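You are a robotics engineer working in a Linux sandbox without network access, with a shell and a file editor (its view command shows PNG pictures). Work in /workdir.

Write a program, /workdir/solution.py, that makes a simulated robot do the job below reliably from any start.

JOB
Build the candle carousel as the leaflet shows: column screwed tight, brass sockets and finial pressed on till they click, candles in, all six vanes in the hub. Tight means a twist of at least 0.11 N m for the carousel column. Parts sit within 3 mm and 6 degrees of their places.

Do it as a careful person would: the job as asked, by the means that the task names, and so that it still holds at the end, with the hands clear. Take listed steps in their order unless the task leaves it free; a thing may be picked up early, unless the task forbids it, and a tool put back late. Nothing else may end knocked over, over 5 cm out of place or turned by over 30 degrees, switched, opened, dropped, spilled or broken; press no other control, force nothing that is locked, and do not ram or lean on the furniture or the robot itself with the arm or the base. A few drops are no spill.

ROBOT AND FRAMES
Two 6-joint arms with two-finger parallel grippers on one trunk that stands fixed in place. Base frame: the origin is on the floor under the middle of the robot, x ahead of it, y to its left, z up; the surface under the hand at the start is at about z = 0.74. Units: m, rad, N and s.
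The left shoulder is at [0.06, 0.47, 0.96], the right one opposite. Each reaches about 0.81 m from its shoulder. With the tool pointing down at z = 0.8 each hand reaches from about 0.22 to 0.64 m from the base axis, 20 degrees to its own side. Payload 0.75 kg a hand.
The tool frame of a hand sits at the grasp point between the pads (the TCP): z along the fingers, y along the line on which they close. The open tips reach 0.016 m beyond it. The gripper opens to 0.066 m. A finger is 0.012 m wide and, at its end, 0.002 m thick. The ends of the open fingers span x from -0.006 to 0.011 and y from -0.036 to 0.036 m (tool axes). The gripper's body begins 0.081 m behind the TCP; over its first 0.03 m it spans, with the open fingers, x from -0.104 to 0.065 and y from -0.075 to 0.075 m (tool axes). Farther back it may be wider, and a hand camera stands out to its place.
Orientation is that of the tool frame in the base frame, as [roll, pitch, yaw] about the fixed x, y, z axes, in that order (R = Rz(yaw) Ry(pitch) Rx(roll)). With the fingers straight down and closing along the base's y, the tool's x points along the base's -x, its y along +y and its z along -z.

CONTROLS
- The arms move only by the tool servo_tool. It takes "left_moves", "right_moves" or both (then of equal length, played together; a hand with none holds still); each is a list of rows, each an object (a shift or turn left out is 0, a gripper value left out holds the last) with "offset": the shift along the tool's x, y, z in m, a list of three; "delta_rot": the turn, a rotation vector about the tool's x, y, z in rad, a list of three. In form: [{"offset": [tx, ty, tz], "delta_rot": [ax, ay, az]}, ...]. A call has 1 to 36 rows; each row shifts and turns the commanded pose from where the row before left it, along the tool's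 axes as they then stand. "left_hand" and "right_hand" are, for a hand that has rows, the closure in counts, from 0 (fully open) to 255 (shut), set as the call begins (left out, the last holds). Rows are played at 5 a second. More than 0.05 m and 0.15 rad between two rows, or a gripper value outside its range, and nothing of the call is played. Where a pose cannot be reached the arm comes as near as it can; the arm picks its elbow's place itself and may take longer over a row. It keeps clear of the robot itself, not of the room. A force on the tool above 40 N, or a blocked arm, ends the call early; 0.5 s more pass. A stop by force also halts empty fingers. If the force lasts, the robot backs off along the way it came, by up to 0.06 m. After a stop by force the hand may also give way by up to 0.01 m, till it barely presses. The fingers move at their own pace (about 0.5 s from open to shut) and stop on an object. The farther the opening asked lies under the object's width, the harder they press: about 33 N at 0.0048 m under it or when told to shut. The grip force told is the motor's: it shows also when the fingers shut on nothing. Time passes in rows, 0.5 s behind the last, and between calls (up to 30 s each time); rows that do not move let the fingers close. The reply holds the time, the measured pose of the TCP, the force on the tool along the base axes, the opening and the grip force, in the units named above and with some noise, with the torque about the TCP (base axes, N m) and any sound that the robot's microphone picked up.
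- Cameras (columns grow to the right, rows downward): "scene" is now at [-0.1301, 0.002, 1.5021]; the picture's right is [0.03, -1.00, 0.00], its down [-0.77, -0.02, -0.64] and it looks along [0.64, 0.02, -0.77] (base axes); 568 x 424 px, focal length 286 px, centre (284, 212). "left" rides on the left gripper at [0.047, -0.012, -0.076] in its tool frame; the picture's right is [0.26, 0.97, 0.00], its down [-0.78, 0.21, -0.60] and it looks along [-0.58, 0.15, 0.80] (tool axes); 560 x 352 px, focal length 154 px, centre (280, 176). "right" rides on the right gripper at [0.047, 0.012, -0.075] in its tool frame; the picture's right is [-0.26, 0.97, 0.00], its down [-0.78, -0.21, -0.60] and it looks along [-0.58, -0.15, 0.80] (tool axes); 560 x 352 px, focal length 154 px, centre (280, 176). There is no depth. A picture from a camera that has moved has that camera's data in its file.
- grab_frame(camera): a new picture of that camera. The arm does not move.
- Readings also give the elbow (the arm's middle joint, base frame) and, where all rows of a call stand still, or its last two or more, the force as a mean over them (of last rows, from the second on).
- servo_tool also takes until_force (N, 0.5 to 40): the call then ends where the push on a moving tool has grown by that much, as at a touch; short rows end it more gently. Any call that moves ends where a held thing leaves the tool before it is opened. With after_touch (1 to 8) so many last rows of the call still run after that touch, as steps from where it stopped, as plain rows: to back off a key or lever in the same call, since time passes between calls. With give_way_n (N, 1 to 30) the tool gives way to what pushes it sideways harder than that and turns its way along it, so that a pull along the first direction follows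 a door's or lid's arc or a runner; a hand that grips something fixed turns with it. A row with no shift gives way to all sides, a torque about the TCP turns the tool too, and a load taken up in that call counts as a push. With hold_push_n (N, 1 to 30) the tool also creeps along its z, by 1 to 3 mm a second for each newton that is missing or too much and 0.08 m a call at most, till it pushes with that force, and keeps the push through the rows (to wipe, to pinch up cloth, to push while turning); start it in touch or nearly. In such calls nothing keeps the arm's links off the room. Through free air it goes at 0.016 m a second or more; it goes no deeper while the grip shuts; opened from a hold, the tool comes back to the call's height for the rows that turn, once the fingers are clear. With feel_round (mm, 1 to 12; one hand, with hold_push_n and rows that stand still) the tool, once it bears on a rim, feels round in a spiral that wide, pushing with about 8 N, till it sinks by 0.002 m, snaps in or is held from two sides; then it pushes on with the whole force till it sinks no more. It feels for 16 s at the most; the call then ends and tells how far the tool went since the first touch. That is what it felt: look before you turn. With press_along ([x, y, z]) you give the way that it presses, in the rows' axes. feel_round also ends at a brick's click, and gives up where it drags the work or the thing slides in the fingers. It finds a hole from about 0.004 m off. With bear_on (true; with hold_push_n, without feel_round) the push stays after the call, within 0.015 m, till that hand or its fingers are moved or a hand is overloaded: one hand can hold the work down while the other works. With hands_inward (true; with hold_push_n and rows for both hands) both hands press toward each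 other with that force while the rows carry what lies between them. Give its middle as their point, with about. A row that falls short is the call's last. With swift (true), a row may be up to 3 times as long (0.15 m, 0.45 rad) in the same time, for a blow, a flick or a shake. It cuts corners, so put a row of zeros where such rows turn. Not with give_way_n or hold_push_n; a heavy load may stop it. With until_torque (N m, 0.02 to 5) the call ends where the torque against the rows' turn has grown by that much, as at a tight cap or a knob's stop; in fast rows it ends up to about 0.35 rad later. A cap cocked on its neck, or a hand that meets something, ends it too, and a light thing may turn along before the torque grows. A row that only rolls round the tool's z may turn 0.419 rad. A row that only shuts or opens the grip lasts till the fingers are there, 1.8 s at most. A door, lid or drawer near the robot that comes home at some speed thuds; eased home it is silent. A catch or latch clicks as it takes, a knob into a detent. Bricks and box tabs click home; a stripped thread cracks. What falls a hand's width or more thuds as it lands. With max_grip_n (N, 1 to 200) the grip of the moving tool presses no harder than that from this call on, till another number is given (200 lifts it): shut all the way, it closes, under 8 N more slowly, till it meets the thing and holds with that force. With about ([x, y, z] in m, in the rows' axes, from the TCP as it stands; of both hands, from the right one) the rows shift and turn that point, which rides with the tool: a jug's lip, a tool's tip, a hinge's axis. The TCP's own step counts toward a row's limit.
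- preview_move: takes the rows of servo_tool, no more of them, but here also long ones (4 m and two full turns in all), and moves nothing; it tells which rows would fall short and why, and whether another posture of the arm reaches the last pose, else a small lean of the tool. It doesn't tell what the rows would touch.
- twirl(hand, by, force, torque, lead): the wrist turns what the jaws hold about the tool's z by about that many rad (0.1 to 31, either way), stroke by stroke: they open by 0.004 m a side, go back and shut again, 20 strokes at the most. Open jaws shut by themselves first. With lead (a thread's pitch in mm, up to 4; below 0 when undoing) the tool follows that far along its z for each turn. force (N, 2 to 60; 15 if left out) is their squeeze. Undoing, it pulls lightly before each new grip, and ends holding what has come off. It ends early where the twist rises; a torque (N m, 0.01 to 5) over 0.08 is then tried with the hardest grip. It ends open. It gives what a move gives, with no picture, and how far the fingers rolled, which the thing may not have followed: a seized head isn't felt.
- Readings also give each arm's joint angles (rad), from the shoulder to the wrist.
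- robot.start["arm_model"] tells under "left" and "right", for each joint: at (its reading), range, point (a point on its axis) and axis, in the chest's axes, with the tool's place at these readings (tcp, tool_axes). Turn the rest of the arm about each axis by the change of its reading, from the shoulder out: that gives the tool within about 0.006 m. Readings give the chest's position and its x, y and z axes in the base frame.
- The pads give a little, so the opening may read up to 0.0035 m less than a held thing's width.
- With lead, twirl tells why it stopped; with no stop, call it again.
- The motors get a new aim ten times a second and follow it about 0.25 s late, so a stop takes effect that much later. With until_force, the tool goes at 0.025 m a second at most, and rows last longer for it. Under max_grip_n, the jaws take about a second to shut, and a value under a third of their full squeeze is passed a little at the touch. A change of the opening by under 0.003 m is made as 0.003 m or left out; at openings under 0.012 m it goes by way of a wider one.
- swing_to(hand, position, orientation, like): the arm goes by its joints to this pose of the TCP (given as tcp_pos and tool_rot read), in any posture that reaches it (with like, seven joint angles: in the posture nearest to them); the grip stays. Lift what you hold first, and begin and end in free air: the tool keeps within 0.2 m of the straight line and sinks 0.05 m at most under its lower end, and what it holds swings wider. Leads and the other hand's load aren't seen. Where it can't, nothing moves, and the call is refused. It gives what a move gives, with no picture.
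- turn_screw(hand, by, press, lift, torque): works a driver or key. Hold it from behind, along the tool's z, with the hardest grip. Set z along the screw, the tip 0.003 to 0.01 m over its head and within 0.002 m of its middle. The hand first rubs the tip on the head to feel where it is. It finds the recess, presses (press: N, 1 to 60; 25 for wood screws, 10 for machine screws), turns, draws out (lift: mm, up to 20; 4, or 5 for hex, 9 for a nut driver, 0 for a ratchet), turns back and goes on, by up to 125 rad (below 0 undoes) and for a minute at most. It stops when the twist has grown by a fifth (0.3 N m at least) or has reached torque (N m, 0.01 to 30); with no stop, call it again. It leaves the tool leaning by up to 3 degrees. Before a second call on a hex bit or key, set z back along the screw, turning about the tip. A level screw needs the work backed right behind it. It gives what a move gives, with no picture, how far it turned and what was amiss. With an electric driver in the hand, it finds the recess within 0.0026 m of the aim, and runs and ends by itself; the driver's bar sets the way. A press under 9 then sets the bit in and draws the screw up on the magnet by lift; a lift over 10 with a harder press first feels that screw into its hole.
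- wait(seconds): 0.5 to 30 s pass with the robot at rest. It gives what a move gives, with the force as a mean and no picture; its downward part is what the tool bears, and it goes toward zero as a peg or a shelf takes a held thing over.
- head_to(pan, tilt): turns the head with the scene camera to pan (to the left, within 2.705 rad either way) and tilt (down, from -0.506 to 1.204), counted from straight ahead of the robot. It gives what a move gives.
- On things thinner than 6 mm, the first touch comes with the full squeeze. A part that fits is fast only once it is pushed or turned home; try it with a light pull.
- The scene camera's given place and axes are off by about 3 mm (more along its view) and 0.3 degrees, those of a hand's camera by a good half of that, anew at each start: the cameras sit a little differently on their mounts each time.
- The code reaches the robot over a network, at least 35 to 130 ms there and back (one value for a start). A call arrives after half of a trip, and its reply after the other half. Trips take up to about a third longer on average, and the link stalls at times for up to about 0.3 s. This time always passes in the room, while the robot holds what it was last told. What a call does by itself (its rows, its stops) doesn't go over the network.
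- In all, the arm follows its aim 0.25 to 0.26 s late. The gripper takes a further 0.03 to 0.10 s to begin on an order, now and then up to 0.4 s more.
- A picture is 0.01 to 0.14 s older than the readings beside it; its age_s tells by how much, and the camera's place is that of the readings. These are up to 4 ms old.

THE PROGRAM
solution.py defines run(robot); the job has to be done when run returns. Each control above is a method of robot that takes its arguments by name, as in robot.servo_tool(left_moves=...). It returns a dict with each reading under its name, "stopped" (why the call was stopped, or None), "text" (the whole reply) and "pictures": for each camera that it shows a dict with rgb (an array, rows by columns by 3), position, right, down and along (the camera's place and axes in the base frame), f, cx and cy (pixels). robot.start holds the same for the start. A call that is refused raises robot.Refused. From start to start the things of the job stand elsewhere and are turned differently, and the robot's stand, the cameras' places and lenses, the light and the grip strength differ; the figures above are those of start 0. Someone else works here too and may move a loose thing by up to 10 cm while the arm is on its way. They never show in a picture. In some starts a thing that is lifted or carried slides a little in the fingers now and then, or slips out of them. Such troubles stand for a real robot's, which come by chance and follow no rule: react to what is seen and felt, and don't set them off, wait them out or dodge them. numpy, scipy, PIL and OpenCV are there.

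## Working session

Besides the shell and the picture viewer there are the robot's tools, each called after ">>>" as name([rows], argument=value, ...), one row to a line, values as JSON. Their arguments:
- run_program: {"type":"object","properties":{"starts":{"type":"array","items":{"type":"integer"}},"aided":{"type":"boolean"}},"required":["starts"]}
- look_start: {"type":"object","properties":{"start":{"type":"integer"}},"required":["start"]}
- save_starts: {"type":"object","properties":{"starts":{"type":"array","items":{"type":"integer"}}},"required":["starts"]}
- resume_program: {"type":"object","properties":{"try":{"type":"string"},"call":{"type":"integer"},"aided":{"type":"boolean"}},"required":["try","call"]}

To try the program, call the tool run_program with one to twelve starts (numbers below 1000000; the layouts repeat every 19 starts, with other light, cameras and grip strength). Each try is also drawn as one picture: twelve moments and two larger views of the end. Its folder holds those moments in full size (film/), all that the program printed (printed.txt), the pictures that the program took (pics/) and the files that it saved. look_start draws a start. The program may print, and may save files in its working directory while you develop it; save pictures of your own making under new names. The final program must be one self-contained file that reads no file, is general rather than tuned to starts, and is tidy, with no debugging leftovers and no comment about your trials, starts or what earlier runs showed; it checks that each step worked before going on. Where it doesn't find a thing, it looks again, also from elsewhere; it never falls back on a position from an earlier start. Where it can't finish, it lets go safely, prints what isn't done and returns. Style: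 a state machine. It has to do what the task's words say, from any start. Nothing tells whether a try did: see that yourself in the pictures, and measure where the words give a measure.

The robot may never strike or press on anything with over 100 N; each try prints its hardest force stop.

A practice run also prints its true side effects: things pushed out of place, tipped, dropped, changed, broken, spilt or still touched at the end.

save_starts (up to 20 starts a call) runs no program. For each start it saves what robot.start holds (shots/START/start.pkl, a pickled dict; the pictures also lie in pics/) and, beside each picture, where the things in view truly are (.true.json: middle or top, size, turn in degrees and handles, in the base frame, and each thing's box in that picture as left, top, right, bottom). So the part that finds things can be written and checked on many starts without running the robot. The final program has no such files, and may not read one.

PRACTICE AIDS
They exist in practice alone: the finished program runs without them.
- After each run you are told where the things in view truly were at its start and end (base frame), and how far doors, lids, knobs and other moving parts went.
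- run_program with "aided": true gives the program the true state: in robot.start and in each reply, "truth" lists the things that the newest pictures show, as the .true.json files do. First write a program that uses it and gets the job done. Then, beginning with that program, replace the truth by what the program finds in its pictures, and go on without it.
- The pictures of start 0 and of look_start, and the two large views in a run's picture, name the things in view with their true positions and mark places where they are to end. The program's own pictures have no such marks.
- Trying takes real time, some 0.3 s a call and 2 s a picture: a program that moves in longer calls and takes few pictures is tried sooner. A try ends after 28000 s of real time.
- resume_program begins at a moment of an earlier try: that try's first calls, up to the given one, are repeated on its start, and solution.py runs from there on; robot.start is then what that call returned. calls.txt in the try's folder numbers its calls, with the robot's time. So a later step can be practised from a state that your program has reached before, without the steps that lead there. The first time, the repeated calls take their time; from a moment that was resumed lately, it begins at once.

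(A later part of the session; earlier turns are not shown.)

```bash
cd /workdir/dev; cat m3_shape.py m4_world.py m5_parts.py
```

```text
# ------------------------------------------------------------------ shapes

def ring(radius, z, count=32, centre=(0.0, 0.0), phase=0.0):
    a = phase + 2 * np.pi * np.arange(count) / count
    return np.c_[centre[0] + radius * np.cos(a), centre[1] + radius * np.sin(a), np.full(count, float(z))]


def lathe(*profile, **options):
    """Corners of a convex turned piece, from (radius, z) pairs."""
    return np.vstack([ring(r, z, **options) for r, z in profile])


def box(xs, ys, zs):
    return np.array(list(itertools.product(xs, ys, zs)), float)


def planes_of(corners):
    equations = ConvexHull(corners).equations
    return equations[np.unique(equations.round(5) + 0.0, axis=0, return_index=True)[1]]


def ray_spans(planes, eye, rays):
    """Where the rays eye + t * ray enter and leave a convex piece."""
    room = -(planes[:, :3] @ eye + planes[:, 3])
    rate = rays @ planes[:, :3].T
    t = room / np.where(abs(rate) < 1e-12, 1e-12, rate)
    return np.where(rate < -1e-12, t, -np.inf).max(-1), np.where(rate >= -1e-12, t, np.inf).min(-1)


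class Field:
    """Signed distance to a set of convex pieces (m), tabulated out to a reach."""

    def __init__(self, pieces, step, reach):
        corners = np.vstack(pieces)
        self.low, self.step = corners.min(0) - reach, step
        solid = np.zeros(np.ceil((np.ptp(corners, axis=0) + 2 * reach) / step).astype(int) + 1, bool)
        for piece in pieces:
            block = tuple(slice(int(a), int(b) + 2) for a, b in zip(*(np.array([piece.min(0), piece.max(0)]) - self.low) / step))
            cells = np.moveaxis(np.mgrid[block], 0, -1) * step + self.low
            inside = np.ones(cells.shape[:-1], bool)
            for plane in planes_of(piece):
                inside &= cells @ plane[:3] + plane[3] < 0.45 * step
            solid[block] |= inside
        table = ndimage.distance_transform_edt(~solid) - np.maximum(ndimage.distance_transform_edt(solid) - 1, 0)
        self.table = np.minimum(table * step, reach).astype(np.float32)

    def __call__(self, points):
        index = [np.clip(((points[..., k] - self.low[k]) / self.step + 0.5).astype(np.int32), 0, n - 1)
                 for k, n in enumerate(self.table.shape)]
        return self.table[tuple(index)]


def skin(pieces, spacing):
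    """Points spread over the surfaces of convex pieces."""
    points = []
    for piece in pieces:
        for a, b, c in piece[ConvexHull(piece).simplices]:
            n = int(max(norm(b - a), norm(c - a), norm(c - b)) / spacing * 1.5) + 1
            i, j = np.nonzero(np.add.outer(np.arange(n + 1), np.arange(n + 1)) <= n)
            points.append(a + np.outer(i / n, b - a) + np.outer(j / n, c - a))
    points = np.vstack(list(pieces) + points)
    return points[np.unique(np.rint(points / spacing), axis=0, return_index=True)[1]]


class Shape:
    """Convex pieces (material, corners in mm) and the rims of holes, sampled along their edges.
    It looks the same at `order` turns about its z axis; at every turn if that is 0."""

    def __init__(self, pieces, rims=(), spacing=1.5, order=0):
        self.order = order
        self.pieces = [np.asarray(corners) / 1000 for _, corners in pieces]
        self.materials = [material for material, _ in pieces]
        self.planes = [planes_of(p) for p in self.pieces]
        self.corners = np.vstack(self.pieces)
        self.middle = (self.corners.min(0) + self.corners.max(0)) / 2
        self.radius = norm(self.corners - self.middle).max()
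        edges = []
        for k, piece in enumerate(self.pieces):
            hull = ConvexHull(piece)
            for i, j in zip(*np.nonzero(hull.neighbors > np.arange(len(hull.neighbors))[:, None])):
                n1, n2 = hull.equations[i, :3], hull.equations[hull.neighbors[i, j], :3]
                if n1 @ n2 < 0.99995:
                    edges.append((*piece[np.delete(hull.simplices[i], j)], n1, n2, k))
        for loop, normal in rims:
            loop = np.asarray(loop) / 1000
            edges += [(a, b, normal, normal, -1) for a, b in zip(loop, np.roll(loop, -1, 0))]
        rows, due = [], 0.5
        for a, b, n1, n2, k in edges:
            due += norm(b - a) * 1000 / spacing
            count, due = int(due), due % 1
            rows += [(*(a + (b - a) * (i + 0.5) / count), *unit(b - a), *n1, *n2, k) for i in range(count)]
        rows = np.array(rows)
        self.points, self.tangents, self.n1, self.n2 = np.split(rows[:, :12], 4, axis=1)
        self.owner = rows[:, 12].astype(int)
        self.crease = (np.sum(self.n1 * self.n2, 1) < 0.8) | (self.owner < 0)
        self.margin = 0.002 * spacing
        self.skin = skin(self.pieces, self.margin)

    def probes(self):
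        """Points just inside and just outside the edges, their materials and their signed weights."""
        out, names = unit(self.n1 + self.n2), np.array(self.materials)[self.owner]
        outside = self.points + 1.3 * self.margin * out
        fit = (self.owner >= 0) & names.astype(bool) & (self.depth_outside(outside) > 0.6 * self.margin)
        groups = [np.flatnonzero(fit & (names == name)) for name in sorted(set(names[fit]))]
        shares, count = np.sqrt([len(group) for group in groups]), 70 if self.radius < 0.1 else 300
        keep = np.concatenate([np.random.default_rng(0).choice(group, int(count * share / shares.sum()))
                               for group, share in zip(groups, shares)])
        return (np.vstack([(self.points - 0.7 * self.margin * out)[keep], outside[keep]]), np.tile(names[keep], 2),
                np.repeat([1, -1], len(keep)) / len(keep))

    def rests(self):
        """The directions (shape's frame) that can point down while it lies still on a level top."""
        planes, centre = planes_of(self.corners), np.argwhere(self.field.table <= 0).mean(0) * self.field.step + self.field.low
        feet = centre - planes[:, :3] * (planes @ np.r_[centre, 1])[:, None]
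        return planes[(feet @ planes[:, :3].T + planes[:, 3]).max(1) < 1e-6, :3]

    def field(self):
        return Field(self.pieces, max(0.001, self.radius / 50), 0.03)

    def outline(self, eye):
        """Edge samples seen from the eye (shape's frame): indices, outward ways, outer or not."""
        sight = eye - self.points
        front1, front2 = np.sum(self.n1 * sight, 1) > 0, np.sum(self.n2 * sight, 1) > 0
        index = np.flatnonzero((front1 != front2) | (self.crease & front1))
        outer = (front1 != front2)[index]
        out = unit(np.cross(self.tangents[index], sight[index]))
        out *= np.where(np.sum(out * (self.n1 + self.n2)[index], 1) < 0, -1, 1)[:, None]
        rays = self.points[index] + 1e-4 * out - eye
        slack = 4e-4 / norm(rays)
        seen = np.ones(len(index), bool)
        for k, planes in enumerate(self.planes):
            enter, leave = ray_spans(planes, eye, rays)
            hit = (enter < leave) & (leave > 0) & (self.owner[index] != k)
            seen &= ~(hit & (enter < 1 - slack))
            outer &= ~hit
        return index[seen], out[seen], outer[seen]

    def hides(self, T, eye, points):
        """Which base-frame points this shape at T hides from the eye."""
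        back = inv(T)
        eye = apply(back, eye)
        rays = apply(back, points) - eye
        along = np.clip((rays @ (self.middle - eye)) / np.sum(rays * rays, -1), 0, 1)
        near = np.flatnonzero(norm(eye + rays * along[:, None] - self.middle) < self.radius)
        hidden = np.zeros(len(rays), bool)
        for planes in self.planes if len(near) else ():
            enter, leave = ray_spans(planes, eye, rays[near])
            hidden[near] |= (enter < leave) & (leave > 0) & (enter < 1 - 6e-4 / norm(rays[near]))
        return hidden

    def depth_outside(self, points):
        """About how far points (shape's frame) lie outside it; below zero inside."""
        return np.min([(points @ p[:, :3].T + p[:, 3]).max(-1) for p in self.planes], 0)


# ------------------------------------------------------------ edge fitting

COLOUR_AXES = np.array([[0.3, 0.4, 0.3], [1.3, -1.3, 0.0], [0.6, 0.6, -1.2]], np.float32)


def smoothed(view, blur):
    if blur not in view.cache:
        view.cache[blur] = cv2.GaussianBlur(view.rgb.astype(np.float32) @ COLOUR_AXES.T, (0, 0), blur)
    return view.cache[blur]


def seen_edges(shape, T, view, others=(), most=160):
    """The shape's visible edge samples: places, pixels, pixel normals, weights and outer flags."""
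    index, out, outer = shape.outline(apply(inv(T), view.eye))
    keep = np.unique(np.linspace(0, len(index) - 1, min(most, len(index))).astype(int))
    index, out, outer = index[keep], out[keep], outer[keep]
    X = apply(T, shape.points[index])
    pixel, depth = view.project(X)
    along = view.project(X + 1e-4 * shape.tangents[index] @ T[:3, :3].T)[0] - pixel
    normal = unit(along[:, ::-1] * [1, -1])
    outward = view.project(X + 1e-4 * out @ T[:3, :3].T)[0] - pixel
    normal *= np.where(np.sum(normal * outward, 1) < 0, -1, 1)[:, None]
    good = view.sees(pixel, depth)
    for other, where in [*others, *view.hiders]:
        good &= ~other.hides(where, view.eye, X)
    weight = np.minimum(1, norm(along) * depth / (1e-4 * view.f)) * np.where(outer | (shape.owner[index] < 0), 1, 0.4)
    return X[good], pixel[good], normal[good], weight[good], outer[good]


def edge_strength(before, after):
    """Colour step between two samples, for the brightness there."""
    return norm(after - before) / (25 + 0.25 * (before[..., 0] + after[..., 0]))


def nearest_edges(view, pixel, normal, reach):
    """For each sample, the offset along its normal to the likeliest edge, and that edge's worth."""
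    steps = np.arange(-np.ceil(2 * reach) - 3, np.ceil(2 * reach) + 3.5) / 2
    side = normal[:, None, ::-1] * [0.7, -0.7]
    line = pixel[:, None] + steps[:, None] * normal[:, None]
    image = smoothed(view, 0.6)
    profile = (sample(image, line + side) + sample(image, line - side)) / 2
    slope = norm(profile[:, 3:] - profile[:, :-3])
    strength = edge_strength(profile[:, :-3], profile[:, 3:])[:, 1:-1]
    left, middle, right = slope[:, :-2], slope[:, 1:-1], slope[:, 2:]
    offset = steps[2:-3] + 0.25 + 0.25 * (left - right) / np.minimum(left - 2 * middle + right, -1e-6)
    worth = np.where((middle >= left) & (middle > right), strength ** 2 / (strength ** 2 + 0.22 ** 2), 0)
    best = np.arange(len(pixel)), (worth * np.exp(-(offset / reach) ** 2)).argmax(1)
    return np.clip(offset[best], -reach, reach), worth[best]


class Fit:
    """A pose with how well the pictures bear it out (0 to 1) and how much of it was seen."""

    def __init__(self, T, score, seen, information):
        self.T, self.score, self.seen, self.information = T, score, seen, information


def edge_terms(parts, centre, view, others, width):
    """Normal equations for shifting and turning (shape, pose) parts about a centre onto a view's
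    edges, and how much of their outline matches out of how much."""
    H, b, match = np.zeros((6, 6)), np.zeros(6), np.zeros(2)
    for k, (shape, T) in enumerate(parts):
        X, pixel, normal, weight, _ = seen_edges(shape, T, view, list(others) + parts[:k] + parts[k + 1:])
        if len(X) < 4:
            continue
        offset, worth = nearest_edges(view, pixel, normal, width)
        depth = (X - view.eye) @ view.T[:3, 2]
        slope = (pixel - view.centre) / view.f
        push = (np.c_[normal, -np.sum(normal * slope, 1)] * (view.f / depth)[:, None]) @ view.T[:3, :3].T
        J = np.c_[push, np.cross(X - centre, push)]
        weight = weight * min(1.0, np.ptp(pixel, axis=0).sum() * 2.0 / len(X))
        w = weight * worth / (1 + (offset / (0.45 * width)) ** 2) / (0.8 * width) ** 2
        H += (J.T * w) @ J
        b += J.T @ (w * offset)
        match += np.sum(weight * worth * np.exp(-(offset / 0.9) ** 2)), weight.sum()
    return H, b, match


def refine(shape, T, views, others=(), riders=(), reach=(4, 3, 2, 1.5, 1.2), spread=(0.01, 0.2)):
    """Pull a shape, with its riders (shape, place), onto the pictures' edges. It moves about its
    middle; `spread` (m and rad, one figure each or one for each base axis) holds it to the first guess."""
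    first, stiffness = T, np.diag(np.repeat(spread, 6 // len(spread)) ** -2.0)
    for step, width in enumerate(tuple(reach) + (reach[-1],)):
        centre, parts = apply(T, shape.middle), [(shape, T)] + [(rider, T @ place) for rider, place in riders]
        H, b, (hit, total) = map(sum, zip(*(edge_terms(parts, centre, view, others, width) for view in views)))
        if step == len(reach):
            return Fit(T, hit / (total + 1e-6), total, H)
        away = np.r_[centre - apply(first, shape.middle), rotvec(T @ inv(first))]
        move = np.linalg.solve(H + stiffness, b - stiffness @ away)
        T = shift(move[:3]) @ turned(T, move[3:], centre)


def polish(rig, views, bodies):
    """Calibrate further on the edges of level bodies: things that lie at a known height."""
    first, prior = rig.errors(), 0.15 * rig.information + np.diag(rig.SPREAD ** -2)
    stiffness = np.diag(np.array([0.05, 0.05, 0.0003, 0.0003, 0.0003, 0.2]) ** -2)
    heights = [body[0].T[2, 3] for body in bodies]
    for width in (10, 8, 6, 5, 4, 3, 2.5, 2, 1.5, 1.5, 1.2, 1.2):
        shifts, turns = rig.rates(views)
        H, b, terms = prior.copy(), prior @ (first - rig.errors()), []
        for body, height in zip(bodies, heights):
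            T = body[0].T
            own, mixed = stiffness.copy(), np.zeros((6, len(first)))
            pull = stiffness @ np.r_[0, 0, height - T[2, 3], arc(T[:3, 2], EZ)]
            for view, d_eye, d_turn in zip(views, shifts, turns):
                Hv, bv, _ = edge_terms([(thing.shape, thing.T) for thing in body], T[:3, 3], view, (), width)
                D = -np.c_[d_eye + np.cross(d_turn, T[:3, 3] - view.eye), d_turn].T
                own, mixed, pull = own + Hv, mixed + Hv @ D, pull + bv
                H, b = H + D.T @ Hv @ D, b + D.T @ bv
            terms.append(np.linalg.solve(own, np.c_[pull, mixed]))
            H, b = H - mixed.T @ terms[-1][:, 1:], b - mixed.T @ terms[-1][:, 0]
        change = np.linalg.solve(H, b)
        rig.adopt(rig.errors() + change, views)
        for body, term in zip(bodies, terms):
            move = term[:, 0] - term[:, 1:] @ change
            body[0].place = shift(move[:3]) @ turned(body[0].T, move[3:])

# --------------------------------------------------------------- clearance

def slabs(*layers):
    return np.vstack([box(xs, ys, (z,)) for z, xs, ys in layers])


class Gripper:
    """The right hand's bulk in its tool frame; a finger is given from its tip's inner face outward."""

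    TIP = np.array([0.003, 0.0, 0.016])
    WIDEST = 0.066
    FINGER = slabs((16, (-2.5, 8.5), (0, 1.8)), (-50, (-25, 26), (7, 10)), (-33, (-16, 17), (28,)),
                   (-44, (-21, 17), (35,)), (-58, (-27, 17), (35,)), (-78, (-27, 20), (9, 31))) / 1000
    BODY = [p / 1000 for p in (
        box((-26, 24), (-77, 77), (-102, -77)),
        slabs((-70, (40, 58), (-6, 28)), (-82, (20, 66), (-6, 28)), (-100, (20, 62), (-6, 28))),
        slabs((-94, (-102, -92), (-25, 25)), (-120, (-113, -40), (-25, 25)), (-140, (-80, -40), (-25, 25))),
        box((-42, 20), (-27, 27), (-135, -86)), lathe((43, -135), (43, -225), count=12))]
    FOREARM = 0.04

    def __init__(self):
        self.finger, self.body = Field([self.FINGER], 0.001, 0.04), Field(self.BODY, 0.003, 0.04)
        self.finger_planes = planes_of(self.FINGER)
        self.bulk = np.vstack(self.BODY + [self.BODY[1] * [1, -1, 1]])

    def fingers(self, opening):
        return [(self.FINGER + [0, opening / 2, 0]) * [1, side, 1] for side in (-1, 1)]

    def finger_gap(self, local, opening):
        return self.finger(np.stack([local[..., 0], abs(local[..., 1]) - opening / 2, local[..., 2]], -1))

    def finger_depths(self, view, seat):
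        """For each pixel of a hand camera, the depth at which a finger hides what lies beyond."""
        height, width = view.rgb.shape[:2]
        pixels = np.stack(np.meshgrid(np.arange(0.5, width, 2), np.arange(0.5, height, 2)), -1)
        rays = np.dstack([(pixels - view.centre) / view.f, np.ones(pixels.shape[:2])]) @ seat[:3, :3].T
        depth = np.full(pixels.shape[:2], np.inf, np.float32)
        for side in (-1, 1):
            mirror = np.array([1, side, 1])
            enter, leave = ray_spans(self.finger_planes, seat[:3, 3] * mirror - [0, view.opening / 2, 0], rays * mirror)
            depth = np.where((enter < leave) & (leave > 0), np.minimum(depth, enter), depth)
        depth[-12:] = 0
        return cv2.resize(ndimage.minimum_filter(depth, 3).astype(np.float32), (width, height), interpolation=cv2.INTER_NEAREST)

# ------------------------------------------------------------------- parts

def vane_blade():
    outline = [(36.3, 7.6), (92.5, 18.7), (99.3, 15.85), (103.7, 9.35)]
    flat = np.array([(x, side * y, z) for x, y in outline for side in (-1, 1) for z in (-1.45, 1.45)])
    return apply(shift(0, 0, 5.9) @ turn(0, np.radians(28.5)), flat)


TABLE_HEIGHT, MAT_THICKNESS, MAT_HALF = 0.74, 0.010, np.array([0.16, 0.39])
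FOOT_HEIGHT, FOOT_RADIUS = 0.018, 0.081
PIN_PLACES = [pose((0.062 * np.cos(a), 0.062 * np.sin(a), FOOT_HEIGHT)) for a in np.pi / 4 + np.arange(4) * np.pi / 2]
VANE_PLACES = [turn(2, a) @ shift(0.01635, 0, 0.02) for a in np.arange(6) * np.pi / 3]
DROOP = turn(1, np.radians(3))
RACK_PLACES = {'vane': [shift(x, y, 0.0145) @ DROOP for x in (-0.135, 0.02) for y in (0.17, 0.245, 0.32)],
               'candle': [shift(x, -0.33, 0.0) for x in (-0.105, -0.035, 0.035, 0.105)]}
SLOTS = {'column': ('foot', [shift(0, 0, FOOT_HEIGHT)]), 'socket': ('foot', PIN_PLACES), 'candle': ('socket', [shift(0, 0, 0.0103)]),
         'hub': ('column', [shift(0, 0, 0.14)]), 'vane': ('hub', [T @ DROOP for T in VANE_PLACES]),
         'finial': ('column', [shift(0, 0, 0.170)])}
VANE_SWEEP = lathe(*itertools.product((0.092, 0.107, 0.122), (0.01, 0.032)), count=160)
SQUARE = np.array([[1, 1, 0], [-1, 1, 0], [-1, -1, 0], [1, -1, 0]])

SHAPES = {
    'foot': Shape([('dark', lathe((85, 0), (85, 13.6), (80.8, 18), count=72)),
                   ('brass', lathe((3.9, 18), (3.9, 28.5), (2.8, 29.7), count=12))]
                  + [('brass', lathe((2.8, 18), (3.0, 23), (2.0, 24.2), count=12, centre=1000 * T[:2, 3]))
                     for T in PIN_PLACES], spacing=2.5, order=4),
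    'column': Shape([('wood', lathe((15, 0), (15, 14), (11, 20))), ('wood', lathe((11, 20), (11, 95))),
                     ('wood', lathe((11, 95), (13.7, 102), (9, 110))), ('wood', lathe((9, 110), (9, 138))),
                     ('brass', lathe((8, 138), (8, 140))), (None, lathe((2.25, 140), (2.25, 179), (1, 180.3), count=12))],
                    [(ring(4, 0, 16), -EZ)], 2.0),
    'socket': Shape([('brass', lathe((9, 0), (9, 8))), ('brass', lathe((9, 7), (15, 9.3), (15, 10.3))),
                     ('brass', lathe((9.85, 10.3), (9.85, 24.9)))],
                    [(ring(6.8, 24.9), EZ), (ring(3.1, 0, 16), -EZ)], 1.0),
    'candle': Shape([('red', lathe((6.5, 0), (6.5, 61), (1.8, 71), count=24)), (None, lathe((0.9, 71), (0.9, 79), count=6))]),
    'hub': Shape([('dark', lathe((27.55, 0), (27.55, 20), count=6, phase=np.pi / 6))],
                 [(apply(T, SQUARE * 0.0039) * 1000, EZ) for T in VANE_PLACES] + [(ring(2.2, 20, 16), EZ)], 1.2, order=6),
    'vane': Shape([('cream', vane_blade()), ('wood', box((-4.4, 39.7), (-4.9, 4.9), (0, 11.5))),
                   ('wood', box((-4, 4), (-4, 4), (-13, 0)))], order=1),
    'finial': Shape([('brass', lathe((7.6, 0), (7.6, 15.3), (6.15, 19), (2.35, 24), (0.4, 26)))],
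                    [(ring(3.2, 0, 16), -EZ)], 1.0),
    'mat': Shape([('green', box((-160, 160), (-390, 390), (-10, 0)))], spacing=8),
    'racks': Shape([('wood', box((x - 12.5, x + 12.5), (157.5, 332.5), (0, 14))) for x in (-135, 20)]
                   + [('wood', box((-125, 125), (-349, -311), (0, 16))), ('wood', lathe((3, 0), (3, 10), count=8, centre=(108, -151)))],
                   spacing=2.5),
    'leaflet': Shape([('cream', slabs((1.5, (0, 150), (-210, 210)), (261, (150,), (-210, 210))))], spacing=6),
    'other kit': Shape([(None, box((72, 300), (430, 750), (-10, 0))), (None, box((130, 300), (445, 750), (0, 130)))], spacing=7),
    'trunk': Shape([(None, box((145, 175), (-700, 700), (760, 840)))], spacing=10),
}


class Thing:
    """A part or fixture, loose at a pose or riding at a place on its host."""

    def __init__(self, kind, place, host=None):
        self.kind, self.shape, self.place, self.host = kind, SHAPES[kind], place, host

    @property
    def T(self):
        return self.place if self.host is None else self.host.T @ self.place

    @property
    def middle(self):
        return apply(self.T, self.shape.middle)


def carousel(T):
    """The finished carousel on a foot at T, in the order of building."""
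    parts = [Thing('foot', T)]
    for kind, (host_kind, places) in SLOTS.items():
        parts += [Thing(kind, place, host) for host in parts if host.kind == host_kind for place in places]
    return parts


def heights(mat, points):
    """How high points lie over the table, or over the mat at its pose."""
    local = apply(inv(mat), points)
    return local[..., 2] + MAT_THICKNESS * ((abs(local[..., 0]) > MAT_HALF[0]) | (abs(local[..., 1]) > MAT_HALF[1]))


class Space:
    """The room around the things, as they stand at one moment."""

    def __init__(self, gripper, mat, things):
        self.gripper, self.mat = gripper, mat.T
        points = [apply(mat.T, mat.shape.points)] + [apply(t.T, t.shape.skin) for t in things if t is not mat]
        points += [apply(hub.T, VANE_SWEEP) for hub in {t.host for t in things if t.kind == 'vane' and t.host}]
        self.points = np.vstack(points).astype(np.float32)
        self.tall = self.points[self.points[:, 2] > self.mat[2, 3] + 0.06]

    def part_gap(self, shape, T):
        near = self.points[norm(self.points - apply(T, shape.middle).astype(np.float32)) < shape.radius + 0.03]
        return shape.field(apply(inv(T), near)).min(initial=0.03)

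    def gaps(self, chain, postures, opening, load=None):
        """The least clearance of the arm, and of a load (shape, pose in the tool), at each posture."""
        outline = np.vstack(self.gripper.fingers(opening))
        for elbow, wrist, tool in zip(*chain.frames(postures)):
            local = (self.points - tool[:3, 3].astype(np.float32)) @ tool[:3, :3].astype(np.float32)
            local = local[(abs(local[:, 0] + 0.02) < 0.13) & (abs(local[:, 1]) < 0.11) & (abs(local[:, 2] + 0.1) < 0.16)]
            local[:, 1] *= chain.side
            hand = np.minimum(self.gripper.finger_gap(local, opening), self.gripper.body(local))
            link = wrist[:3, 3] - elbow[:3, 3]
            along = np.clip((self.tall - elbow[:3, 3]) @ link / (link @ link), 0, 1)
            gap = min((hand + 0.035 * np.minimum(local[:, 2], 0)).min(initial=0.03),
                      norm(self.tall - elbow[:3, 3] - along[:, None] * link).min(initial=1) - Gripper.FOREARM - 0.01,
                      heights(self.mat, apply(tool, outline)).min() + 0.002,
                      heights(self.mat, apply(tool, self.gripper.bulk)).min() - 0.004)
            if load is not None:
                shape, T = load[0], tool @ load[1]
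                gap = min(gap, self.part_gap(shape, T), heights(self.mat, apply(T, shape.corners)).min())
            yield gap
```

```bash
cd /workdir/dev; cat m6_arm.py m7_way.py
```

```text
# -------------------------------------------------------------------- arms

class Trouble(Exception):
    """A step did not go as it was meant to."""


class Arm:
    """Moves one arm in true joint angles, allowing for reading errors and the joints' play."""

    STIFFNESS = np.array([43.0, 265.0, 227.0, 60.0, 60.0, 10.0])
    SCATTER = np.array([0.7, 3.0, 4.0, 2.0, 2.5, 2.0]) / 1000
    JOINT_SETS = np.array(list(itertools.product((0, 1), repeat=6)))

    def __init__(self, robot, hand, rig, gripper):
        self.robot, self.hand, self.rig, self.gripper = robot, hand, rig, gripper
        self.chain = rig.chain[hand]
        self.play = np.array([[-3, -42, -11, -3.5, -3.5, -3.5], [3, -3, 4, 3.5, 4, 3.5]]) / 1000
        self.heading, self.lag, self.heard = np.zeros(6), np.zeros(6), ''
        self.depths, self.sample, self.load, self.pace = {}, robot.start['pictures'][hand], None, 1.0
        self.note(robot.start)
        self.aim, self.goal = read_pose(robot.start, hand), self.q

    def note(self, reply):
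        self.reply = reply
        self.heard += ''.join(word for word in ('snap', 'click') if word in reply.get('text', ''))
        self.readings = read_joints(reply, self.hand)
        self.opening = reply[self.hand + '_gripper_width']
        self.force = np.array(reply.get(self.hand + '_mean force', reply[self.hand + '_ft_force']))
        return reply

    @property
    def T(self):
        return self.chain.correction(self.readings) @ read_pose(self.reply, self.hand)

    @property
    def q(self):
        rough = self.readings + self.chain.offsets(self.readings)
        fine = self.chain.inverse_near(self.T, rough)
        return fine if np.all(abs(fine - rough) < 0.01) else rough

    @property
    def empty(self):
        return self.opening < 0.004

    @property
    def seat(self):
        return self.chain.seat @ pose(self.chain.error[6:9], self.chain.error[9:12])

    def lens(self, picture=None):
        """A view of this hand's camera that knows what the fingers now hide."""
        view = View(self.hand, picture or self.sample, self.readings, round(self.opening / 5e-4) * 5e-4)
        if view.opening not in self.depths:
            self.depths = dict(list(self.depths.items())[-5:])
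            self.depths[view.opening] = self.gripper.finger_depths(view, self.seat)
        view.near = self.depths[view.opening]
        return view

    def look(self):
        view = self.lens(self.robot.grab_frame(camera=self.hand)['pictures'][self.hand])
        view.T, view.hiders = self.rig.true_camera(view), [(self.load[0], self.T @ self.load[1])] if self.load else []
        return view

    def rows(self, aims):
        """Rows that take the commanded pose through these true joint angles."""
        if not np.all(self.chain.allowed(aims, -0.05)):
            raise Trouble('a pose is out of reach')
        rows = []
        for T in self.chain.forward(aims - self.chain.offsets(aims)):
            start = self.aim
            count = int(max(norm(T[:3, 3] - start[:3, 3]) / 0.048, norm(rotvec(T @ inv(start))) / 0.147)) + 1
            for k in range(count):
                step = inv(self.aim) @ blend(start, T, (k + 1) / count)
                offset, spin = step[:3, 3].round(4), rotvec(step).round(3)
                self.aim = self.aim @ pose(offset, spin)
                rows.append({'offset': offset.tolist(), 'delta_rot': spin.tolist()})
        return rows

    def send(self, rows, opening=None, **options):
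        if opening is not None:
            options[self.hand + '_hand'] = int(np.clip(np.interp(opening, [0, 0.0015, 0.066], [255, 252, 0]), 0, 255))
        for first in range(0, len(rows), 36):
            self.note(self.robot.servo_tool(**{self.hand + '_moves': rows[first:first + 36]}, **options))
            if self.reply['stopped']:
                self.aim, self.goal = read_pose(self.reply, self.hand), self.q
                raise Trouble(self.reply['stopped'])
        return self.reply

    def rest(self, count=1, **options):
        return self.send([{'offset': [0, 0, 0]}] * count, **options)

    def follow(self, path, trim=0.0, rest=0, **options):
        """Run along true joint angles through free air, leading each joint by its play."""
        aims, run = [], np.zeros(6)
        for q in path:
            step = q - self.goal
            heading = np.where(abs(step) > 0.0015, np.sign(step), self.heading)
            run = np.where(heading == self.heading, run, 0) + abs(step)
            self.heading, self.goal = heading, q
            self.lag = self.play.mean(0) + 0.45 * heading * np.ptp(self.play, axis=0) + trim
            aims.append(q + self.lag)
        reply = self.send(self.rows(np.array(aims)) + [{'offset': [0, 0, 0]}] * rest, **options)
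        lag = aims[-1] - self.q
        if np.all(abs(lag) < 0.08) and not np.any(trim) and self.load is None:
            for j in np.flatnonzero(run[:3] > 0.06):
                edge = int(self.heading[j] > 0)
                self.play[edge, j] += 0.25 * (lag[j] - self.play[edge, j])
        return reply

    def line(self, A, B, step=0.02):
        """True joint angles along the straight way between two poses."""
        count = int(max(norm(B[:3, 3] - A[:3, 3]) / step, norm(rotvec(B @ inv(A))) / 0.12)) + 1
        return self.chain.inverse(np.array([blend(A, B, (k + 1) / count) for k in range(count)]))

    def sweep(self, a, b):
        """True joint angles along the straight way between two postures."""
        fine = a + np.linspace(0, 1, 41)[:, None] * (b - a)
        T = self.chain.forward(fine)
        cost = np.maximum(norm(np.diff(T[:, :3, 3], axis=0)) / 0.04, norm(rotvec(T[1:] @ inv(T[:-1]))) / 0.135)
        cost = np.r_[0, np.cumsum(np.maximum(cost, abs(b - a).max() / 40 / 0.16) + 1e-9)] / (self.pace if self.load else 1)
        count = int(cost[-1]) + 1
        return a + np.interp(np.arange(1, count + 1) / count * cost[-1], cost, np.linspace(0, 1, 41))[:, None] * (b - a)

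    def glide(self, T, step=0.02, **options):
        return self.follow(self.line(self.chain.forward(self.goal), T, step), **options)

    def ease(self, *poses):
        """Glide from pose to pose, making up each time for what was missed the time before."""
        trim = 0.0
        for T in poses:
            self.glide(T, 0.012, trim=trim, rest=2)
            trim = trim + 0.8 * np.clip(self.goal - self.q, -0.02, 0.02)

    def rates(self, point):
        """How a point of the tool frame moves and turns with each joint (6 x 6)."""
        T, moved = self.chain.forward(self.q), self.chain.forward(self.q + 1e-6 * np.eye(6))
        return np.c_[apply(moved, point) - apply(T, point), rotvec(moved @ inv(T))].T / 1e-6

    def nudge(self, change, lead=0.0, rest=2):
        """Change some joints a little; the others get aims in the middle of their play, which holds them."""
        before, heading = self.q, np.sign(change)
        self.lag = self.play.mean(0) + 0.5 * heading * np.ptp(self.play, axis=0)
        aim = before + change + self.lag + lead
        self.send(self.rows(aim[None]) + [{'offset': [0, 0, 0]}] * rest)
        self.goal, self.heading = self.q, heading
        return self.q - before

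    def settle(self, T, point=Gripper.TIP, within=(0.0004, 0.0012, 0.015), tries=14):
        """Bring a point of the tool frame onto its mark at T, within (across, up, turn)."""
        weight, leads = 1 / np.repeat(within, (2, 1, 3)), np.zeros((3, 6))
        for attempt in range(tries + 1):
            miss = np.r_[apply(T, point) - apply(self.T, point), rotvec(T @ inv(self.T))] * weight
            if max(norm(miss[:2]), abs(miss[2]), norm(miss[3:])) < 1 + 0.1 * attempt:
                break
            if norm(self.force) > 20:
                raise Trouble('the hand has met something')
            if attempt == tries:
                break
            J = self.rates(point) * weight[:, None] * self.SCATTER
            options = J * self.JOINT_SETS[:, None]
            across = np.swapaxes(options, 1, 2)
            changes = np.linalg.solve(across @ options + 0.003 * np.eye(6), (across @ miss)[..., None])[..., 0]
            cost = norm(changes @ J.T - miss) ** 2 + 0.003 * norm(changes) ** 2 + 0.3 * self.JOINT_SETS @ np.sum(J * J, 0)
            change = (changes * self.JOINT_SETS)[1 + cost[1:].argmin()] * self.SCATTER
            ways = np.sign(change).astype(int), np.arange(6)
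            short = change - self.nudge(change, leads[ways])
            leads[ways] += 0.3 * (change != 0) * np.clip(short, -3 * self.SCATTER, 3 * self.SCATTER)
        return miss / weight

    def sink(self, point, level, first=0.0025):
        """Lower a point of the tool frame by the shoulder alone, to a level or till it is held up. Gives its place."""
        aim = height = apply(self.T, point)[2]
        steps = itertools.chain([first], itertools.repeat(0.0025))
        while height > level + 0.0005 and height - aim < 0.003:
            aim = max(min(aim, height) - next(steps), level - 0.0031)
            self.nudge(np.eye(6)[1] * (aim - height) / self.rates(point)[2, 1])
            height = apply(self.T, point)[2]
        return apply(self.T, point)

    def steer(self, aim, steps, rest):
        """Take the joints' aims evenly from where they are to new ones."""
        before = self.chain.inverse_near(self.aim, self.readings)
        before = before + self.chain.offsets(before)
        self.send(self.rows(np.linspace(before, aim, steps + 1)[1:]) + [{'offset': [0, 0, 0]}] * rest)

    def bear(self, T, force=(0, 0, 0), point=Gripper.TIP, steps=2, rest=1):
        """Go on to T with the lag that the joints now have, bearing on a point with a force."""
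        q = self.chain.inverse(T)
        rates = (apply(self.chain.forward(q + 1e-5 * np.eye(6)), point) - apply(T, point)) / 1e-5
        self.steer(q + self.lag + rates @ np.asarray(force, float) / self.STIFFNESS, steps, rest)
        self.goal = q

    def press(self, axis, most):
        """Press down harder and harder, keeping the fingertips over a point: up to a force, or less after a click."""
        T = self.T
        for force in (5, 10, 15, 20, 24, 28, 31, 34, 37, 40):
            drift = apply(self.T, Gripper.TIP) - axis
            T = shift(*(-0.6 * drift[:2]), self.T[2, 3] - T[2, 3]) @ T
            self.bear(T, -force * EZ, rest=2)
            log('press', force, mm(apply(self.T, Gripper.TIP) - axis), self.force, mm(self.opening), deg(angle_between(self.T[:3, 2], -EZ)), self.heard)  #dev
            if max(norm(self.force), 0.76 * force) > (0.7 * most if self.heard else most):
                break
        self.nudge(np.zeros(6), rest=1)

    def roll(self, T, force):
        """Turn the wrist on to a pose while bearing down with a force."""
        q = self.chain.inverse(T)
        aim = q + self.play.mean(0)
        aim[1] = q[1] + self.play[1, 1] - force * self.rates(np.zeros(3))[2, 1] / self.STIFFNESS[1]
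        self.steer(aim, 4, 2)
        self.goal = self.q

    def resync(self):
        """Make the commanded pose known again, after calls that have shifted it by themselves."""
        q = self.q + self.play.mean(0)
        q = q - self.chain.offsets(q)
        self.aim, self.goal = self.chain.forward(q), self.q
        self.note(self.robot.swing_to(hand=self.hand, position=self.aim[:3, 3].tolist(), like=np.insert(q, 2, 0).tolist(),
                                      orientation=Rotation.from_matrix(self.aim[:3, :3]).as_euler('xyz').tolist()))

# ------------------------------------------------------ routes and lookouts

def strain(chain, q):
    """How awkward postures are; infinite where the arm cannot take them."""
    with np.errstate(invalid='ignore'):
        cost = (np.maximum(0, 0.9 - q[..., 2]) / 0.45) ** 2 + (np.maximum(0, 0.6 - q[..., 4]) / 0.3) ** 2 \
            + (np.maximum(0, q[..., 4] - 1.8) / 0.3) ** 2 + 0.3 * np.maximum(0, abs(q[..., 3]) - 1.2) ** 2 \
            + (np.maximum(0, q[..., 2] - 2.4) / 0.3) ** 2 + 0.02 * q[..., 5] ** 2
        fine = chain.allowed(q, 0.04) & (q[..., 2] > 0.42) & (q[..., 4] > 0.22) & (abs(q[..., 0]) < 1.9)
    return np.where(fine, cost, np.inf)


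def route(arm, space, goal, rng, slope, margin=0.022):
    """Postures to pass on a clear way to a goal posture; None if there is none.
    From the little room that there may be at its ends, the room must grow at a slope up to the margin."""
    chain, ends = arm.chain, np.array([arm.goal, goal])
    room = np.array(list(space.gaps(chain, ends, arm.opening, arm.load)))
    levers = np.array([0.55, 0.55, 0.35, 0.12, 0.2, 0.11])

    def apart(a, b):
        return norm((a[:, None] - b) * levers)

    def clear(postures):
        needs = np.minimum(margin, np.min(room + slope * apart(postures, ends), 1) - 0.003)
        return all(gap >= need for gap, need in zip(space.gaps(chain, postures, arm.opening, arm.load), needs))

    def between(a, b):
        count = int(norm((b - a) * levers) / 0.012) + 1
        return a + rng.permutation(np.arange(0.5, count))[:, None] / count * (b - a)

    if clear(between(*ends)):
        return ends[1:]
    sizes = np.linspace(0.06, 1, 30)[:, None, None]
    raised = chain.inverse(shift(sizes * rng.uniform([-0.1, -0.1, 0.05], [0.1, 0.1, 0.25], (30, 2, 3))) @ chain.forward(ends))
    drawn_in = ends + sizes * rng.uniform([-0.35, -0.9, -0.1, 0, 0, 0], [0.35, -0.1, 0.7, 0, 0, 0], (30, 2, 6))
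    vias = np.vstack([raised[np.isfinite(strain(chain, raised))], *np.clip(drawn_in, chain.LOW + 0.15, chain.HIGH - 0.05)])
    stops = np.array([*ends] + [q for q in vias if clear(q[None])])
    lengths, checked = apart(stops, stops) + 0.04, set()
    for _ in range(1500):
        before, way = csgraph.dijkstra(lengths, indices=1, return_predecessors=True)[1], [0]
        if before[0] < 0:
            break
        while way[-1] != 1:
            way.append(before[way[-1]])
        for a, b in zip(way, way[1:]):
            if (a, b) not in checked and not clear(between(stops[a], stops[b])):
                lengths[a, b] = lengths[b, a] = np.inf
                break
            checked.add((a, b))
        else:
            return stops[way[1:]]
    return None


def sight(arm, tools, targets):
    """For tool poses, the targets' offsets from the camera and whether it would see them."""
    cameras = tools @ arm.seat
    local = apply(inv(cameras), targets)
    lens = arm.lens()
    pixels = local[..., :2] / np.maximum(local[..., 2:], 1e-3) * lens.f + lens.centre
    inside = np.all(abs(pixels - lens.centre) < lens.centre - 12, -1)
    if arm.load:
        shape, H = arm.load
        inside &= ~shape.hides(H, arm.seat[:3, 3], apply(inv(tools), targets).reshape(-1, 3)).reshape(inside.shape)
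    return targets - cameras[:, None, :3, 3], inside & lens.sees(pixels, local[..., 2])


def tour(arm, postures):
    """The postures in a short order, from where the arm is."""
    order = [arm.goal]
    while postures:
        order.append(postures.pop(int(np.argmin(norm((np.array(postures) - order[-1]) * [3, 3, 2, 1, 1, 1])))))
    return order[1:]


def glances(arm, space, T, targets, count, rng):
    """Postures near a tool pose, with the tool turned the same, whose pictures fix the targets' place best."""
    tools = T @ shift(rng.uniform([-0.06, -0.06, -0.07], [0.05, 0.06, 0.0], (400, 3)))
    postures = arm.chain.inverse(tools)
    keep = strain(arm.chain, postures) < strain(arm.chain, arm.chain.inverse(T)) + 1
    postures, (offsets, seen) = postures[keep], sight(arm, tools[keep], targets)
    way = unit(offsets.mean(1))
    gains = (seen.mean(1) ** 2 / norm(offsets.mean(1)) ** 2)[:, None, None] * (np.eye(3) - way[:, :, None] * way[:, None])
    known, chosen, free = 0.5 * np.eye(3), [], np.ones(len(postures), bool)
    while len(chosen) < count and free.any():
        best = np.where(free, np.trace(np.linalg.inv(known + gains), axis1=1, axis2=2), np.inf).argmin()
        free[best] = False
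        if next(space.gaps(arm.chain, postures[best][None], arm.opening, arm.load)) > 0.016:
            free &= norm(way - way[best]) > 0.12
            known = known + gains[best]
            chosen.append(postures[best])
    return tour(arm, chosen)


def lookouts(arm, space, targets, count, rng, lowest, margin=0.03):
    """Postures whose pictures together cover the targets, in a short order."""
    chain, n = arm.chain, 2500
    aims = targets[rng.integers(len(targets), size=n)]
    radial = np.arctan2(*(aims - chain.shoulder)[:, 1::-1].T)
    tools = hand_pose(aims, radial + rng.uniform(-1, 1, n), rng.uniform(0, 0.75, n), rng.uniform(-np.pi, np.pi, n))
    rays = unit(np.c_[rng.uniform(-0.7, 0.7, n), rng.uniform(-0.9, -0.2, n), np.ones(n)]) * rng.uniform(0.17, 0.36, (n, 1))
    tools = tools @ shift(-apply(arm.seat, rays))
    postures = chain.inverse(tools)
    keep = (strain(chain, postures) < 1.0) & (tools[:, 2, 3] > lowest)
    tools, postures = tools[keep], postures[keep]
    offsets, seen = sight(arm, tools, targets)
    detail = seen * np.maximum(0, -unit(offsets)[..., 2]) ** 2 * (0.2 / np.maximum(norm(offsets), 0.2)) ** 2
    covered, chosen, open_ = np.full(len(targets), 0.15), [], np.ones(len(tools), bool)
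    while len(chosen) < count and open_.any():
        best = np.where(open_, np.sum(1 / covered - 1 / (covered + detail), 1), -1).argmax()
        open_[best] = False
        if next(space.gaps(chain, postures[best][None], arm.opening, arm.load)) >= margin:
            open_ &= norm(tools[:, :3, 3] - tools[best, :3, 3]) > 0.04
            covered += detail[best]
            chosen.append(postures[best])
    return tour(arm, chosen)


class Body:
    """Both arms. One works while the other waits out at its side."""

    def __init__(self, robot, rng):
        self.robot, self.rng, self.rig, self.gripper = robot, rng, Rig(robot.start), Gripper()
        self.arms, self.busy = {hand: Arm(robot, hand, self.rig, self.gripper) for hand in HANDS}, None

    @staticmethod
    def waiting_posture(arm):
        return arm.chain.inverse(hand_pose([0.25, -0.66 * arm.chain.side, 1.05], -0.7 * arm.chain.side, 0.1))

    def travel(self, arm, posture, space, **options):
        if self.busy is not arm:
            self.park(space)
            arm.resync()
        self.busy = arm
        if not np.isfinite(strain(arm.chain, posture)):
            raise Trouble('a pose is out of reach')
        for slope in (0.25, 0.1, 0.03):
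            stops = route(arm, space, posture, self.rng, slope)
            if stops is not None:
                if slope < 0.25: log('route slope', slope)  #dev
                path = [q for a, b in zip([arm.goal, *stops], stops) for q in [*arm.sweep(a, b), b]]
                return arm.follow(path[:-1], **options)
        raise Trouble('there is no clear way')

    def park(self, space):
        if self.busy:
            self.travel(self.busy, self.waiting_posture(self.busy), space)
            self.busy = None

    def look_from(self, arm, postures, space):
        views = []
        for posture in postures:
            self.travel(arm, posture, space, rest=2)
            views.append(arm.look())
        return views
```

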